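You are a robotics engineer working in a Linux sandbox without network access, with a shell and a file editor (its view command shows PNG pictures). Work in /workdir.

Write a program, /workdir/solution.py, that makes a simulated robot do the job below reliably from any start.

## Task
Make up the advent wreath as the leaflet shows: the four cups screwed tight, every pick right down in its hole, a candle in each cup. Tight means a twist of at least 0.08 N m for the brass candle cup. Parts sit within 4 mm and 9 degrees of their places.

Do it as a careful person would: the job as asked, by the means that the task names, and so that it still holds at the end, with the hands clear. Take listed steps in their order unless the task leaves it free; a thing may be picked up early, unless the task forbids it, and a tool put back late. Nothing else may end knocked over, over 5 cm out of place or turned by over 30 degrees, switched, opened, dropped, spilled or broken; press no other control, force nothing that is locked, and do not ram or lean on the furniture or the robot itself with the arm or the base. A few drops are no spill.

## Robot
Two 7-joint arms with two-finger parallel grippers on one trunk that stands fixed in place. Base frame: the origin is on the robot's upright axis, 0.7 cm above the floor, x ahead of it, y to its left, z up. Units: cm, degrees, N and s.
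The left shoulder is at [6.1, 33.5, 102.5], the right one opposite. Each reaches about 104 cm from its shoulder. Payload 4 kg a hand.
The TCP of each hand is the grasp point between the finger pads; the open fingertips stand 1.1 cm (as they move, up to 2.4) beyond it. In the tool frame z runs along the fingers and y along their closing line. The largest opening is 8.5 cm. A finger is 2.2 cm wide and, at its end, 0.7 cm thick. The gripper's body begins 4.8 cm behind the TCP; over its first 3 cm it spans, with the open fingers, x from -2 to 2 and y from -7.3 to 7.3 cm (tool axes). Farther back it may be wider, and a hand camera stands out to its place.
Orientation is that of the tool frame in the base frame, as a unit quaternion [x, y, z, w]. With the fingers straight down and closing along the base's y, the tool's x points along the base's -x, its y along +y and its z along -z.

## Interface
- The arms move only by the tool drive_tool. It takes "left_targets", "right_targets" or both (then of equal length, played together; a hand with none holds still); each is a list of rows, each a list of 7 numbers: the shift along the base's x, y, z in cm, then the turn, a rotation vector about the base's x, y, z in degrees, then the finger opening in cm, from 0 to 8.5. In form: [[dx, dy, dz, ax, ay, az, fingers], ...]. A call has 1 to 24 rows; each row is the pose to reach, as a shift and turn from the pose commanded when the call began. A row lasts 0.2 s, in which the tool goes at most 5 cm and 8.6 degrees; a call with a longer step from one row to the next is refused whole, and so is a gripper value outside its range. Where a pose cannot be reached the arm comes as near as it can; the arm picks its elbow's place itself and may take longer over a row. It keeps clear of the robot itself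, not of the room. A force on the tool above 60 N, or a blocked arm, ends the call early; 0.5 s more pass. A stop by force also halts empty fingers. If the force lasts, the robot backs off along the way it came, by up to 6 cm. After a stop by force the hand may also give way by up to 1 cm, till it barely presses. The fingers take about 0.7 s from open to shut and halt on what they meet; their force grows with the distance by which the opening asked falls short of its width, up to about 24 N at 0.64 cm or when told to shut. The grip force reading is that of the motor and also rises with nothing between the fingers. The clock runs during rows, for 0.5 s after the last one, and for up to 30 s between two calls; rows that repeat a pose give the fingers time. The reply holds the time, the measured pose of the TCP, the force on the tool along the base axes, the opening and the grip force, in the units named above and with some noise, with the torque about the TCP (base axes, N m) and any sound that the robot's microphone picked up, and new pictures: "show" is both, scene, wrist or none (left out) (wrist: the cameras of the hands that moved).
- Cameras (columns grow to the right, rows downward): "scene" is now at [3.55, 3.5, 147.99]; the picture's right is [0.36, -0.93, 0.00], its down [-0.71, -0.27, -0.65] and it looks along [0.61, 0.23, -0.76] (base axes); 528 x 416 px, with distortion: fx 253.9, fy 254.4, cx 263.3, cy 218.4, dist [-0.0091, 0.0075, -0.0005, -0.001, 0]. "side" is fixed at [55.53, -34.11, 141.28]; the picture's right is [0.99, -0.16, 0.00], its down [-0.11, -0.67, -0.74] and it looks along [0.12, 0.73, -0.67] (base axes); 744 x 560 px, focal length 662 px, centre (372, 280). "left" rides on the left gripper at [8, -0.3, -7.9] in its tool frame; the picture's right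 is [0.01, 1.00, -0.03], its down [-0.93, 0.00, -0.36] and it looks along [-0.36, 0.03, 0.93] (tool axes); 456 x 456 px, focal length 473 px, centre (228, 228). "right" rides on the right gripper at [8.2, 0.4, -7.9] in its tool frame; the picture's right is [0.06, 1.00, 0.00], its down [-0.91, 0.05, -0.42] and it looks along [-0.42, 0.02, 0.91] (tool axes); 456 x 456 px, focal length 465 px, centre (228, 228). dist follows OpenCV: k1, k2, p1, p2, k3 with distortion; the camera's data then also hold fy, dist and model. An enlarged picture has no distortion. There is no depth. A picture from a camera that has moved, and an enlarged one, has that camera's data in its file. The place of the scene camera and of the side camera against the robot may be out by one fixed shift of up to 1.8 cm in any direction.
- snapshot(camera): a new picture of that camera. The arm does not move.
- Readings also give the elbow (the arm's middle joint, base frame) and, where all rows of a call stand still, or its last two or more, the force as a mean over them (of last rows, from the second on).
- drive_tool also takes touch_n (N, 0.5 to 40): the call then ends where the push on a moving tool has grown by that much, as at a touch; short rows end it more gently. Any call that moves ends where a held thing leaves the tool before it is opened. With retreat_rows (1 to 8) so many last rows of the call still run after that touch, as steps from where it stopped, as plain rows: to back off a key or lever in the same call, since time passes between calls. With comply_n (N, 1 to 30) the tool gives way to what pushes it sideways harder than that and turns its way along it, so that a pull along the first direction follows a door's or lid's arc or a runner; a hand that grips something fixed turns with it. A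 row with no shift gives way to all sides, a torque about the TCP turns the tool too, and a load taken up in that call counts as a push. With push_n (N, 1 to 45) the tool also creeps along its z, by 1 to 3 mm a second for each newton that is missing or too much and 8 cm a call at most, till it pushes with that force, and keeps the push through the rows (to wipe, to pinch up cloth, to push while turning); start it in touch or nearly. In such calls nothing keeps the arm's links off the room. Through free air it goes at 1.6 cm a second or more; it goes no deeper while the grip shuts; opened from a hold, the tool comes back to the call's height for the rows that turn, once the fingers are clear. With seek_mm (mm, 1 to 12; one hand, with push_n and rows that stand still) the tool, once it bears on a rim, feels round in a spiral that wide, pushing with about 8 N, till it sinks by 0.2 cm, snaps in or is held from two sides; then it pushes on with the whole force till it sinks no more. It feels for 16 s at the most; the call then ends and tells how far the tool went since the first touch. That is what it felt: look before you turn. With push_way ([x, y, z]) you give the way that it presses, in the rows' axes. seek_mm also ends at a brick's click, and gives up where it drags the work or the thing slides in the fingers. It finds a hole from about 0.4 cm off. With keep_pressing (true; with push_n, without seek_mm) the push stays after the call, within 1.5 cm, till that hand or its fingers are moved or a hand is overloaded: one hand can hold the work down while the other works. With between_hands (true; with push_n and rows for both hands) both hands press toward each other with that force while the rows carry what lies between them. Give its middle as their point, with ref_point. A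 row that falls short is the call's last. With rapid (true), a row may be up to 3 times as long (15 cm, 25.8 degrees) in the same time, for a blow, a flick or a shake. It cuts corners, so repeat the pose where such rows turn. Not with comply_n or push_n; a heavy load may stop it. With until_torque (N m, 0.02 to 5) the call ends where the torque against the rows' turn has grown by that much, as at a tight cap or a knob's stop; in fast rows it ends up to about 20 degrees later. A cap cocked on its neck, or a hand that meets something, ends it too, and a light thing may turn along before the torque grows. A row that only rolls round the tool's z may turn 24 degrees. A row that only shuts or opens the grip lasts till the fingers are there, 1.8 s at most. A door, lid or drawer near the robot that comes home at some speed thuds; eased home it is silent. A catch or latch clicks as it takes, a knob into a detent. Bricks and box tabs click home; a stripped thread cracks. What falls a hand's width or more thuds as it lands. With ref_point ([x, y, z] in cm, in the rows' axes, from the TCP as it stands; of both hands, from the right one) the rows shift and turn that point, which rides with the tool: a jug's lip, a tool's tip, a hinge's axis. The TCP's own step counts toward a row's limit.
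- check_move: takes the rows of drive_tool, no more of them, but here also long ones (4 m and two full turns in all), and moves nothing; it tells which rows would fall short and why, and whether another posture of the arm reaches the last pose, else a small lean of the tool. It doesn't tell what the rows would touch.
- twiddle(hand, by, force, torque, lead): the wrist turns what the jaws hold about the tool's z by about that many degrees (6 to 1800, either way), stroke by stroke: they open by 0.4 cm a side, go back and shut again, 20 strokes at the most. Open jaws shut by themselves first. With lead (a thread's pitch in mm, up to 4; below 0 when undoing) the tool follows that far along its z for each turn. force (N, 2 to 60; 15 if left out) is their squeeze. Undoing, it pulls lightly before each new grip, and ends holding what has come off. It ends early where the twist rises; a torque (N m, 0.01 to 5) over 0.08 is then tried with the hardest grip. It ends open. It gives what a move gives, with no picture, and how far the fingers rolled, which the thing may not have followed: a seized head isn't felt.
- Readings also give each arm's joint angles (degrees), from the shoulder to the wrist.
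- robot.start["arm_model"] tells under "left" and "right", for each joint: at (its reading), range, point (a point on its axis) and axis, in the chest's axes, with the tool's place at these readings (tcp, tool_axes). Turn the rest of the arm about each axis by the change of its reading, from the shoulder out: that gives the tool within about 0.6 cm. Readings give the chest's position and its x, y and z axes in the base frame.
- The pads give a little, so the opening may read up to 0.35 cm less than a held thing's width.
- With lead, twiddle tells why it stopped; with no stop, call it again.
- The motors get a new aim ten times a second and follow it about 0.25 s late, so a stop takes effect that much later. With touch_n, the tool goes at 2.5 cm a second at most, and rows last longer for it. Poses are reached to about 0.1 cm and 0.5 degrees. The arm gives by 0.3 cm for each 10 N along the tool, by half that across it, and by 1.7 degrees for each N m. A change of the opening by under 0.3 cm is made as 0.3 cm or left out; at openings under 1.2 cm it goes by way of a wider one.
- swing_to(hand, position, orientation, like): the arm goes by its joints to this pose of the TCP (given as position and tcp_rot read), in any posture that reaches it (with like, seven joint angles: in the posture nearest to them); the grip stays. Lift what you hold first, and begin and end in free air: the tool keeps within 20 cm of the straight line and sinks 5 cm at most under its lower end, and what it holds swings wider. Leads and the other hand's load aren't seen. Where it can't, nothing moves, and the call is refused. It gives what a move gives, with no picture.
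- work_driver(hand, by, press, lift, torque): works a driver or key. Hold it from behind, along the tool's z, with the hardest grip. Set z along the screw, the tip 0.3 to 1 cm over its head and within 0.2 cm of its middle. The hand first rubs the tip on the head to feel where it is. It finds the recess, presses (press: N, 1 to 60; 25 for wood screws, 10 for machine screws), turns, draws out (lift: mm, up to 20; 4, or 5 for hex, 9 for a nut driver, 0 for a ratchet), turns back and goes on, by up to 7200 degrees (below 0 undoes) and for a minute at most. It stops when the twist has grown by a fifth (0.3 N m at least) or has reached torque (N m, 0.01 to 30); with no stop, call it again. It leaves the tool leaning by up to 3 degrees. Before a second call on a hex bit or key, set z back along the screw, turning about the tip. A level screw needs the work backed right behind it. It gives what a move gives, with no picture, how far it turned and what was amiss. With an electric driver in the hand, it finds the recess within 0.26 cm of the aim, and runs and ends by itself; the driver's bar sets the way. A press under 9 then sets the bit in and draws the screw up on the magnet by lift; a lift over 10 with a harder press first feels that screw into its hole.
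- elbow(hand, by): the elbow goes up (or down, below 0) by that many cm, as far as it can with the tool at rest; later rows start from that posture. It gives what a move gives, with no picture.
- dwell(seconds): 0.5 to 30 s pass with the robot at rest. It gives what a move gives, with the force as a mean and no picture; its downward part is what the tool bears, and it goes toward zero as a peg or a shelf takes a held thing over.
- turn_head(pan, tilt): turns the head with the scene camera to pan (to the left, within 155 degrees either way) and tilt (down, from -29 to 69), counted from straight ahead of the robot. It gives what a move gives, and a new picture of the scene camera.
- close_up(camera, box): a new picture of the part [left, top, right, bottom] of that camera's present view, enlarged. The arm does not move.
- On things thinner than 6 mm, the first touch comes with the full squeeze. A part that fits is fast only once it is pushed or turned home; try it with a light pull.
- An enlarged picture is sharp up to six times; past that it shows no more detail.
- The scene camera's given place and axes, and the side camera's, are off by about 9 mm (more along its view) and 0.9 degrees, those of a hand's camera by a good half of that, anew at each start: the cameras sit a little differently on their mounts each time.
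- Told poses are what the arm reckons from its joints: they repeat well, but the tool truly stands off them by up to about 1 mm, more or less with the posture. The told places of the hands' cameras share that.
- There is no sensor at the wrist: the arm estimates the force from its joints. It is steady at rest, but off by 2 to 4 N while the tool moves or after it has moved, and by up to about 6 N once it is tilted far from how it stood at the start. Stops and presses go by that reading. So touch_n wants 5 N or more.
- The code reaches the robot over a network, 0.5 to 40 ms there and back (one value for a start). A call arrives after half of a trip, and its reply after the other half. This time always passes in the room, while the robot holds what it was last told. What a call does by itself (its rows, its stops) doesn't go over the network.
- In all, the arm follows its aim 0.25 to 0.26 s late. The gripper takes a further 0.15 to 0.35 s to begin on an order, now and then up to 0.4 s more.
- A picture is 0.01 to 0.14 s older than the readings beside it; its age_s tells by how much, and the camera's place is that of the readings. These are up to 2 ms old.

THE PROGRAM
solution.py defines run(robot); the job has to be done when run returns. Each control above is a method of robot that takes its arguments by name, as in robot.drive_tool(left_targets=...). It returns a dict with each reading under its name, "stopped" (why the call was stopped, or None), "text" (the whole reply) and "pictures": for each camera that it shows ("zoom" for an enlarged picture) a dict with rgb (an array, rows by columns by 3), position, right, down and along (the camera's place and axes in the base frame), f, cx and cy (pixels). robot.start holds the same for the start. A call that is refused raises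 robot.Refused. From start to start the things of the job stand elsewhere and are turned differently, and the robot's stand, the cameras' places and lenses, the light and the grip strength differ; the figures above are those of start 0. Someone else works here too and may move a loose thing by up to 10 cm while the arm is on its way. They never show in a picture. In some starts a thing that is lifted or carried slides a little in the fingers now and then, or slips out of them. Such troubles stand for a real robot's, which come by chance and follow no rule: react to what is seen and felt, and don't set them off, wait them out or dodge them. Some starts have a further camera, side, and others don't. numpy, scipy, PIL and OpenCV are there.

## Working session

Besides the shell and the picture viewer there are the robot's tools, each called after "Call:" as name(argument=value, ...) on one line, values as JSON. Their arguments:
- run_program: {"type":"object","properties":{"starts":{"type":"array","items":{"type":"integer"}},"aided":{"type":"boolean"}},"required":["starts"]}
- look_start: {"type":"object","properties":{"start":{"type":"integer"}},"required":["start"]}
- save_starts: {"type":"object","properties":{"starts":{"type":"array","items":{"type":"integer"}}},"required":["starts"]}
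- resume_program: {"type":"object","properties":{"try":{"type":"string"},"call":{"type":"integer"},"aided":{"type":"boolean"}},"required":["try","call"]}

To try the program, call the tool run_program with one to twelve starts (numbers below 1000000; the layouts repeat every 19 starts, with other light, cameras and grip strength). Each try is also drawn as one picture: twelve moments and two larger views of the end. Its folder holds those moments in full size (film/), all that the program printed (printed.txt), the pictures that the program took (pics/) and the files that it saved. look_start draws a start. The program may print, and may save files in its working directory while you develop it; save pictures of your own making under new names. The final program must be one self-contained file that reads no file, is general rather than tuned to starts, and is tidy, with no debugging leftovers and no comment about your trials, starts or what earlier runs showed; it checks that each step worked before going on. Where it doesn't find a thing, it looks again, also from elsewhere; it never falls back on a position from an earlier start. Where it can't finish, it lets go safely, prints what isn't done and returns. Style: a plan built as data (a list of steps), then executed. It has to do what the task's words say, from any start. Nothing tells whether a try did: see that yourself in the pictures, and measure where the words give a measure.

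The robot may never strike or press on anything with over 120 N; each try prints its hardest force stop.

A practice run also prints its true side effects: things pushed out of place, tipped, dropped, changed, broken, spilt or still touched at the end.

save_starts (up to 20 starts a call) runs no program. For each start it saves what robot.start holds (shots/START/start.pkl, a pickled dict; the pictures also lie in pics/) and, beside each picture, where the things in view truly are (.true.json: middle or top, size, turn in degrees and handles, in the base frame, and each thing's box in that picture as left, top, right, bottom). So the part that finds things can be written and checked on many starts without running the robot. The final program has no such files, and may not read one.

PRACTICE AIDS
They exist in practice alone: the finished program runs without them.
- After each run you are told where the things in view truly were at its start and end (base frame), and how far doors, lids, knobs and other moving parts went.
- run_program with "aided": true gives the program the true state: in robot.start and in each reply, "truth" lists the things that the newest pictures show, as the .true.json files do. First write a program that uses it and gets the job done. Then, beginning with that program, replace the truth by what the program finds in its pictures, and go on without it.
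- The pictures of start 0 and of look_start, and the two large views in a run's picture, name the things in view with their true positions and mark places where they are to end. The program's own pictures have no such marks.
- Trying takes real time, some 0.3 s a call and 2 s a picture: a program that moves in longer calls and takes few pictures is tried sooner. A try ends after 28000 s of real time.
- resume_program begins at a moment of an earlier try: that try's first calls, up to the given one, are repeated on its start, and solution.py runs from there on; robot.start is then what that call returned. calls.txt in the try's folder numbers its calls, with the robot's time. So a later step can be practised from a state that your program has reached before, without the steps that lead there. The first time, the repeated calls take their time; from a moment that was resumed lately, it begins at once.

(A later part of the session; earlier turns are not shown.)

```bash
cd /workdir && ls -la . src dev runs && cat src/a_base.py src/b_view.py
```

```text
.:
total 80
drwxr-xr-x  9 agent agent  4096 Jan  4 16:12 .
drwxr-xr-x 22 root  root   4096 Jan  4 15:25 ..
drwxr-xr-x  2 agent agent  4096 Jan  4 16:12 dev
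-rwxr-xr-x  1 agent agent    87 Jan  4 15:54 last.sh
-rw-r--r--  1 agent agent   505 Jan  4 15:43 mont.py
drwxr-xr-x  2 agent agent  4096 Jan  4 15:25 pics
drwxr-xr-x  9 agent agent  4096 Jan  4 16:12 runs
drwxr-xr-x 42 agent agent  4096 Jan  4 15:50 shots
-rw-r--r--  1 agent agent 30441 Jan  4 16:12 solution.py
drwxr-xr-x  2 agent agent  4096 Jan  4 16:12 src
drwxr-xr-x  3 agent agent  4096 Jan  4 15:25 start0
-rw-r--r--  1 agent agent   859 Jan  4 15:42 summ.py
drwxr-xr-x  2 agent agent  4096 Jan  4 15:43 v

dev:
total 60
drwxr-xr-x 2 agent agent  4096 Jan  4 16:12 .
drwxr-xr-x 9 agent agent  4096 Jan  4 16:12 ..
-rw-r--r-- 1 agent agent 12761 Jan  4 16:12 aided_job.py
-rw-r--r-- 1 agent agent  2218 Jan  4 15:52 cal0.py
-rw-r--r-- 1 agent agent  1547 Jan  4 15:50 e1.py
-rw-r--r-- 1 agent agent  1957 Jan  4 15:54 e2.py
-rw-r--r-- 1 agent agent  1223 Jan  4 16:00 e3.py
-rw-r--r-- 1 agent agent  1733 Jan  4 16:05 e4.py
-rw-r--r-- 1 agent agent  4471 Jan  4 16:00 lib0.py
-rw-r--r-- 1 agent agent  2311 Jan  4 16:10 prof.py
-rw-r--r-- 1 agent agent  1413 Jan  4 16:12 wrap.py

runs:
total 36
drwxr-xr-x 9 agent agent 4096 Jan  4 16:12 .
drwxr-xr-x 9 agent agent 4096 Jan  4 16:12 ..
drwxr-xr-x 4 agent agent 4096 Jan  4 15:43 002_start0
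drwxr-xr-x 4 agent agent 4096 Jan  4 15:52 004_start0
drwxr-xr-x 4 agent agent 4096 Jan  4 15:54 005_start0
drwxr-xr-x 4 agent agent 4096 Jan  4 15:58 006_start0
drwxr-xr-x 4 agent agent 4096 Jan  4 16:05 007_start0
drwxr-xr-x 4 agent agent 4096 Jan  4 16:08 008_start0
drwxr-xr-x 4 agent agent 4096 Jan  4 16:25 009_start12

src:
total 28
drwxr-xr-x 2 agent agent 4096 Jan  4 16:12 .
drwxr-xr-x 9 agent agent 4096 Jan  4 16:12 ..
-rw-r--r-- 1 agent agent 7600 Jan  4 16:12 a_base.py
-rw-r--r-- 1 agent agent 1886 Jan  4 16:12 b_view.py
-rw-r--r-- 1 agent agent 6781 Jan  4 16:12 c_arm.py
"""Makes up the advent wreath: cups screwed on, picks pushed home, candles set in.

Units are cm, degrees, N and N m; places are in the robot's base frame.
"""
from dataclasses import dataclass, field, replace
from itertools import combinations, product

import cv2
import numpy as np
from scipy.ndimage import map_coordinates
from scipy.optimize import least_squares
from scipy.spatial.transform import Rotation

# ---------------------------------------------------------------- the kit
# Its proportions for a slice of 22 cm; the true size is measured at the start.
SLICE_RADIUS, SLICE_THICKNESS = 11.0, 5.0
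INNER_RING, OUTER_RING, STUD_RING = 3.13, 8.47, 7.6
HOLE_RADIUS, HOLE_DEPTH = 0.27, 2.05
STUD_HEIGHT, THREAD_LENGTH, THREAD_PITCH = 0.8, 0.28, 0.1
CUP_HEIGHT, CUP_DEPTH, FLANGE_HEIGHT = 3.2, 2.0, 1.15
RACK_HEIGHT = 2.6
LEAFLET_LEAN = 24.0


@dataclass(frozen=True)
class Shape:
    profile: tuple      # (height over the foot, radius) along the part's axis
    grip_height: float
    grip_width: float


SHAPES = {
    "cup": Shape(((0, 1.1), (0.55, 1.1), (0.85, 1.95), (1.1, 2.0), (1.15, 1.35), (3.0, 1.35),
                  (3.2, 1.42)), 2.1, 2.7),
    "ball": Shape(((0, 0.25), (2.3, 0.25), (2.77, 1.13), (3.3, 1.48), (3.9, 1.6), (4.5, 1.48),
                   (5.03, 1.13), (5.38, 0.6), (5.5, 0.0)), 3.9, 3.17),
    "cone": Shape(((0, 0.25), (2.2, 0.25), (2.4, 1.35), (3.0, 1.55), (3.8, 1.5), (4.9, 1.2),
                   (5.8, 0.6), (6.1, 0.0)), 3.8, 2.95),
    "boxwood": Shape(((0, 0.25), (2.2, 0.25), (2.4, 2.05), (3.1, 2.15), (4.1, 1.9), (4.8, 1.4),
                      (5.4, 0.0)), 3.8, 4.3),
    "candle": Shape(((0, 0.95), (0.2, 1.08), (9.0, 1.08), (9.9, 0.55), (10.2, 0.1),
                     (11.0, 0.08)), 7.2, 2.16),
}

# ---------------------------------------------------------------- the robot
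UPPER_ARM, FOREARM, WRIST_TO_TCP = 42.1, 31.4, 31.0
NEAREST_WRIST, FARTHEST_WRIST = 29.0, 71.5
MAX_OPENING = 8.5
UP = np.array([0.0, 0.0, 1.0])


class Setback(Exception):
    """A step went wrong in a way that a fresh look and another try may mend."""


# ---------------------------------------------------------------- geometry
def norm(v):
    return np.linalg.norm(v, axis=-1)


def unit(v):
    return v / norm(v)[..., None]


def wrap(angle, period=360.0):
    return (angle + period / 2) % period - period / 2


def heading(azimuth):
    a = np.radians(azimuth)
    return np.stack([np.cos(a), np.sin(a), np.zeros_like(a)], -1)


def azimuth_of(v):
    return np.degrees(np.arctan2(v[..., 1], v[..., 0]))


def angle_between(a, b):
    return np.degrees(np.arctan2(norm(np.cross(a, b)), np.sum(a * b, -1)))


def turn(rotvec):
    return Rotation.from_rotvec(rotvec, degrees=True).as_matrix()


def rotvec_of(matrix):
    return Rotation.from_matrix(matrix).as_rotvec(degrees=True)


def swing(a, b):
    """The rotation vector that takes direction a to direction b by the shortest way."""
    axis = np.cross(a, b)
    return axis / max(norm(axis), 1e-9) * angle_between(a, b)


def tool_axes(azimuth, tilt=0.0, roll=0.0):
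    """Fingers down with the camera toward the azimuth, then leaning that way, then rolled."""
    return Rotation.from_euler("ZYZ", [azimuth, 180 - tilt, 180 + roll], degrees=True).as_matrix()


@dataclass(frozen=True)
class Pose:
    place: np.ndarray
    axes: np.ndarray

    def __matmul__(self, other):
        return Pose(self.apply(other.place), self.axes @ other.axes)

    def apply(self, points):
        return points @ self.axes.T + self.place

    def inverse(self):
        return Pose(-self.place @ self.axes, self.axes.T)

    def shifted(self, by):
        return Pose(self.place + by, self.axes)

    def turned(self, rotvec, pivot):
        matrix = turn(rotvec)
        return Pose(pivot + matrix @ (self.place - pivot), matrix @ self.axes)

    @property
    def wrist(self):
        return self.place - WRIST_TO_TCP * self.axes[:, 2]


@dataclass(eq=False)
class Part:
    kind: str
    scale: float
    foot: np.ndarray
    axis: np.ndarray = field(default_factory=UP.copy)

    @property
    def profile(self):
        return self.scale * np.array(SHAPES[self.kind].profile)

    @property
    def width(self):
        return self.scale * SHAPES[self.kind].grip_width

    @property
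    def middle(self):
        """The point on the axis that the fingers close on."""
        return self.at(SHAPES[self.kind].grip_height)

    @property
    def upright(self):
        return angle_between(self.axis, UP) < 15

    def at(self, height):
        return self.foot + self.scale * height * self.axis

    def moved(self, pose):
        return Part(self.kind, self.scale, pose.apply(self.foot), pose.axes @ self.axis)

    def rings(self, count, profile=None):
        """Points round the part's surface: one ring for each step of the profile."""
        height, radius = (self.profile if profile is None else profile).T[..., None, None]
        round_about = heading(np.arange(count) * 360 / count) @ turn(swing(UP, self.axis)).T
        return self.foot + height * self.axis + radius * round_about

    def skin(self):
        height, radius = self.profile.T
        steps = np.union1d(height, np.arange(0, height[-1], 1.5))
        return self.rings(8, np.c_[steps, np.interp(steps, height, radius)]).reshape(-1, 3)

    def distance(self, points):
        """How far the points are from the part; below 0 inside it."""
        along = (points - self.foot) @ self.axis
        out = norm(points - self.foot - along[..., None] * self.axis)
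        profile = self.profile
        return np.min([cylinder_distance(out, along, (r0 + r1) / 2, h0, h1)
                       for (h0, r0), (h1, r1) in zip(profile, profile[1:])], axis=0)


def cylinder_distance(out, along, radius, low, high):
    side, end = out - radius, np.maximum(low - along, along - high)
    return np.hypot(np.maximum(side, 0), np.maximum(end, 0)) + np.minimum(np.maximum(side, end), 0)


@dataclass(frozen=True)
class Slice:
    centre: np.ndarray      # of the top face
    yaw: float              # toward hole number 0 of either ring
    scale: float

    def ring(self, radius, offset=0.0):
        return self.centre + self.scale * radius * heading(self.yaw + offset + 90.0 * np.arange(4))

    @property
    def holes(self):
        return np.vstack([self.ring(INNER_RING), self.ring(OUTER_RING)])

    @property
    def studs(self):
        return self.ring(STUD_RING, 45.0)

    @property
    def radius(self):
        return self.scale * SLICE_RADIUS

    @property
    def table_height(self):
        return self.centre[2] - self.scale * SLICE_THICKNESS


def fingertip_reach(opening):
    """How far the fingertips stand beyond the TCP."""
    return np.sqrt(32.66 - (opening / 2 - 0.6) ** 2) - 3.315


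def hand_points(opening):
    """Points on the fingers, the gripper's body, the camera and the wrist, in the tool frame."""
    tip, gap = fingertip_reach(opening), opening / 2
    finger = ((0, 0.7, 1.1), (0.7, 1.2, 1.1), (1.6, 1.45, 1.1), (2.6, 1.55, 1.1), (3.6, 1.8, 1.2),
              (4.6, 2.9, 1.4), (6.0, 3.2, 1.6))
    points = [(x * half, side * (gap + y * thick), tip - back) for (back, thick, half), x, y, side
              in product(finger, (-1, 0, 1), (0, 1), (-1, 1))]
    points += product((-2, 2), (-7, -4.5, -2, 0, 2, 4.5, 7), (-5, -8))
    points += product((5, 7.5, 10), (-2.2, 0, 2.2), (-7, -10.5))
    wrist = [radius * heading(np.arange(0, 360, 45.0)) + z * UP
             for z, radius in ((-9, 4.5), (-13, 6.5), (-18, 7.5), (-25, 5), (-31, 5))]
    return np.vstack([np.array(points, float), *wrist])


# ---------------------------------------------------------------- pictures
@dataclass(frozen=True)
class View:
    """A picture with its camera; pixel (0, 0) is the middle of the top left pixel."""
    rgb: np.ndarray
    pose: Pose
    focal: float
    centre: np.ndarray

    @staticmethod
    def of(picture):
        axes = np.array([picture["right"], picture["down"], picture["along"]], float).T
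        pose = Pose(np.array(picture["position"], float), Rotation.from_matrix(axes).as_matrix())
        return View(np.asarray(picture["rgb"]), pose, float(picture["f"]),
                    np.array([picture["cx"], picture["cy"]]) - 0.5)

    @property
    def size(self):
        return np.array(self.rgb.shape[1::-1])

    def project(self, points):
        local = (points - self.pose.place) @ self.pose.axes
        return self.centre + self.focal * local[..., :2] / np.maximum(local[..., 2:], 0.1)

    def rays(self, pixels):
        flat = (pixels - self.centre) / self.focal
        return unit(np.concatenate([flat, np.ones_like(flat[..., :1])], -1) @ self.pose.axes.T)

    def on_level(self, pixels, height):
        """Where the pixels' rays meet the level plane at that height."""
        rays = self.rays(pixels)
        return self.pose.place + rays * (height - self.pose.place[2]) / rays[..., 2:]

    def pixels_per_cm(self, point):
        return self.focal / ((point - self.pose.place) @ self.pose.axes[:, 2])

    def shows(self, points, margin=0.0):
        pixels = self.project(points)
        return np.all((pixels >= margin) & (pixels <= self.size - 1 - margin), axis=-1)

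    def box_round(self, point, radius):
        half = np.minimum(radius * self.pixels_per_cm(point) / self.size[1], 0.5) * self.size
        middle = np.clip(self.project(point), half, self.size - half)
        return [int(round(x)) for x in (*(middle - half), *(middle + half))]
```

```bash
cd /workdir && cat src/c_arm.py dev/wrap.py
```

```text
# ---------------------------------------------------------------- one arm
class Arm:
    """Moves one hand and takes pictures with its camera."""

    def __init__(self, robot, name, readings):
        self.robot, self.name, self.readings = robot, name, readings
        self.side = 1 if name == "left" else -1
        chest = Pose(np.array(readings["chest position"]), np.array(readings["chest axes"]).T)
        self.shoulder = chest.apply(np.array(readings["arm_model"][name]["point"][1]))
        self.opening = MAX_OPENING
        picture = View.of(readings["pictures"][name])
        self.lens = replace(picture, pose=self.pose.inverse() @ picture.pose)
        self.correction = Pose(np.zeros(3), np.eye(3))
        self.load = None        # the held part, in the tool frame
        self.parked = False

    # ---- readings
    def reading(self, key):
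        return np.array(self.readings[f"{self.name}_{key}"])

    @property
    def pose(self):
        axes = Rotation.from_quat(self.reading("tcp_rot")).as_matrix()
        return Pose(self.reading("position"), axes)

    @property
    def width(self):
        return float(self.reading("width"))

    @property
    def held(self):
        return self.load.moved(self.pose)

    @property
    def mount(self):
        return self.lens.pose @ self.correction

    def call(self, control, **arguments):
        reply = getattr(self.robot, control)(**arguments)
        self.readings.update(reply)
        return reply

    # ---- reach
    def bearing(self, point):
        return azimuth_of(point - self.shoulder)

    def lean_and_twist(self, pose):
        """The tool's lean from straight down, and its camera's azimuth before that lean.

        The azimuth is counted so that it never passes the stop of the last joint."""
        lean = swing(-UP, pose.axes[:, 2])
        bearing = self.bearing(pose.wrist)
        return lean, bearing + wrap(azimuth_of(turn(-lean) @ pose.axes[:, 0]) - bearing)

    def reaches(self, pose):
        twist = self.lean_and_twist(pose)[1] - self.bearing(pose.wrist)
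        span = pose.wrist - self.shoulder
        return NEAREST_WRIST < norm(span) < FARTHEST_WRIST and span[0] > 18 and abs(twist) < 150

    def leaned_into_reach(self, pose, pivot):
        """The pose, leaned about the pivot as far as it takes to bring the wrist within reach."""
        step = np.cross(heading(self.bearing(pivot)), UP)
        for _ in range(45):
            if norm(pose.wrist - self.shoulder) < FARTHEST_WRIST + 0.5:
                break
            pose = pose.turned(step, pivot)
        return pose

    def posture(self, pose):
        """Joint angles that give about this pose with the elbow up."""
        span = pose.wrist - self.shoulder
        length = min(norm(span), UPPER_ARM + FOREARM - 0.1)
        at_shoulder, at_elbow = np.degrees(np.arccos([
            (UPPER_ARM ** 2 + length ** 2 - FOREARM ** 2) / (2 * UPPER_ARM * length),
            (length ** 2 - UPPER_ARM ** 2 - FOREARM ** 2) / (2 * UPPER_ARM * FOREARM)]))
        raised, bearing = angle_between(span, UP) - at_shoulder, azimuth_of(span)
        bent = angle_between(pose.axes[:, 2], UP) - raised - at_elbow
        twist = self.lean_and_twist(pose)[1] - bearing
        return [-self.side * bearing, raised, 0.0, at_elbow, 0.0, bent, -self.side * twist]

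    # ---- moves
    def line(self, start, end, step=4.5, turn_step=8.0):
        """Poses from start to end, close enough together for one row each."""
        (lean0, twist0), (lean1, twist1) = self.lean_and_twist(start), self.lean_and_twist(end)
        angle = norm(lean1 - lean0) + abs(twist1 - twist0)
        count = int(np.ceil(max(norm(end.place - start.place) / step, angle / turn_step, 1)))
        return [Pose(start.place + t * (end.place - start.place),
                     turn(lean0 + t * (lean1 - lean0)) @ tool_axes(twist0 + t * (twist1 - twist0)))
                for t in np.arange(1, count + 1) / count]

    def follow(self, poses, **options):
        """Drives through the poses; returns the reply of the last call."""
        for first in range(0, len(poses), 24):
            here = self.pose
            rows = [[*map(float, pose.place - here.place),
                     *map(float, rotvec_of(pose.axes @ here.axes.T)), float(self.opening)]
                    for pose in poses[first:first + 24]]
            reply = self.call("drive_tool", **{f"{self.name}_targets": rows}, **options)
            self.check_load()
            if reply["stopped"]:
                break
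        return reply

    def check_load(self):
        if self.load and self.width < 0.5 * self.load.width:
            kind, self.load = self.load.kind, None
            raise Setback(f"the {kind} slipped out of the fingers")

    def move(self, *waypoints, step=4.5):
        """Goes through free air by way of the waypoints, and checks that the hand got there."""
        corners = [self.pose, *waypoints]
        poses = [pose for a, b in zip(corners, waypoints) for pose in self.line(a, b, step)]
        stopped = self.follow(poses + poses[-1:])["stopped"]
        miss = waypoints[-1].inverse() @ self.pose
        self.parked = False
        if norm(miss.place) > 1.0 or norm(rotvec_of(miss.axes)) > 4:
            raise Setback(f"the {self.name} hand fell short ({stopped or 'out of reach'})")

    def feel(self, end, force=6.0, step=0.3):
        """Goes toward the pose until something is touched; tells whether it was."""
        return bool(self.follow(self.line(self.pose, end, step), touch_n=force)["stopped"])

    def press_down(self, force, **options):
        self.follow([self.pose] * 8, push_n=force, push_way=[0, 0, -1], **options)

    def fingers(self, opening):
        self.opening = min(opening, MAX_OPENING)
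        self.follow([self.pose])

    def swing_to(self, pose):
        self.call("swing_to", hand=self.name, position=pose.place.tolist(),
                  orientation=Rotation.from_matrix(pose.axes).as_quat().tolist(),
                  like=[float(angle) for angle in self.posture(pose)])

    # ---- pictures
    def viewpoint(self, target, distance, axes):
        """The tool's pose with these axes that has the target in the middle of the picture."""
        return Pose(target - axes @ self.mount.apply(distance * UP), axes)

    def corrected(self, picture):
        view = View.of(picture)
        return replace(view, pose=view.pose @ self.correction)

    def look(self):
        return self.corrected(self.call("snapshot", camera=self.name)["pictures"][self.name])

    def look_closely(self, target, radius):
        box = replace(self.lens, pose=self.pose @ self.mount).box_round(target, radius)
        return self.corrected(self.call("close_up", camera=self.name, box=box)["pictures"]["zoom"])




# ======== dev wrapper
import pickle as _pk, time as _tm, traceback as _tb
np.set_printoptions(precision=2,suppress=True,linewidth=200)
class _Proxy:
    def __init__(s,r):
        s._r=r; s.start=r.start; s.Refused=r.Refused; s.truth=r.start.get('truth'); s._mark={}; s.n=0
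        s._log=[dict(name='start',args={},reply=s._slim(r.start),mark={},stack=[])]
    def _slim(s,r): return {k:({c:{a:b for a,b in p.items() if a!='rgb'} for c,p in v.items()} if k=='pictures' else v) for k,v in r.items() if k!='text'}
    def mark(s,**k): s._mark.update({a:((b.kind,b.foot,b.axis) if isinstance(b,Part) else b) for a,b in k.items()})
    def __getattr__(s,name):
        f=getattr(s._r,name)
        def call(**k):
            s.n+=1; st=[x.name for x in _tb.extract_stack()[4:-1]]
            try: r=f(**k)
            except s.Refused as e:
                s._log.append(dict(name=name,args=k,reply={'refused':str(e)},mark=dict(s._mark),stack=st)); raise
            if r.get('truth') and len(r['truth'])==16: s.truth=r['truth']
            s._log.append(dict(name=name,args=k,reply=s._slim(r),mark=dict(s._mark),stack=st)); return r
        return call
_run=run
def run(robot):
    p=_Proxy(robot); t=_tm.time()
    try: _run(p)
    except Exception: print('CRASH',_tb.format_exc())
    finally:
        _pk.dump(p._log,open('log.pkl','wb')); print('real',_tm.time()-t,'cpu',_tm.process_time()); print(' '*1500)
```

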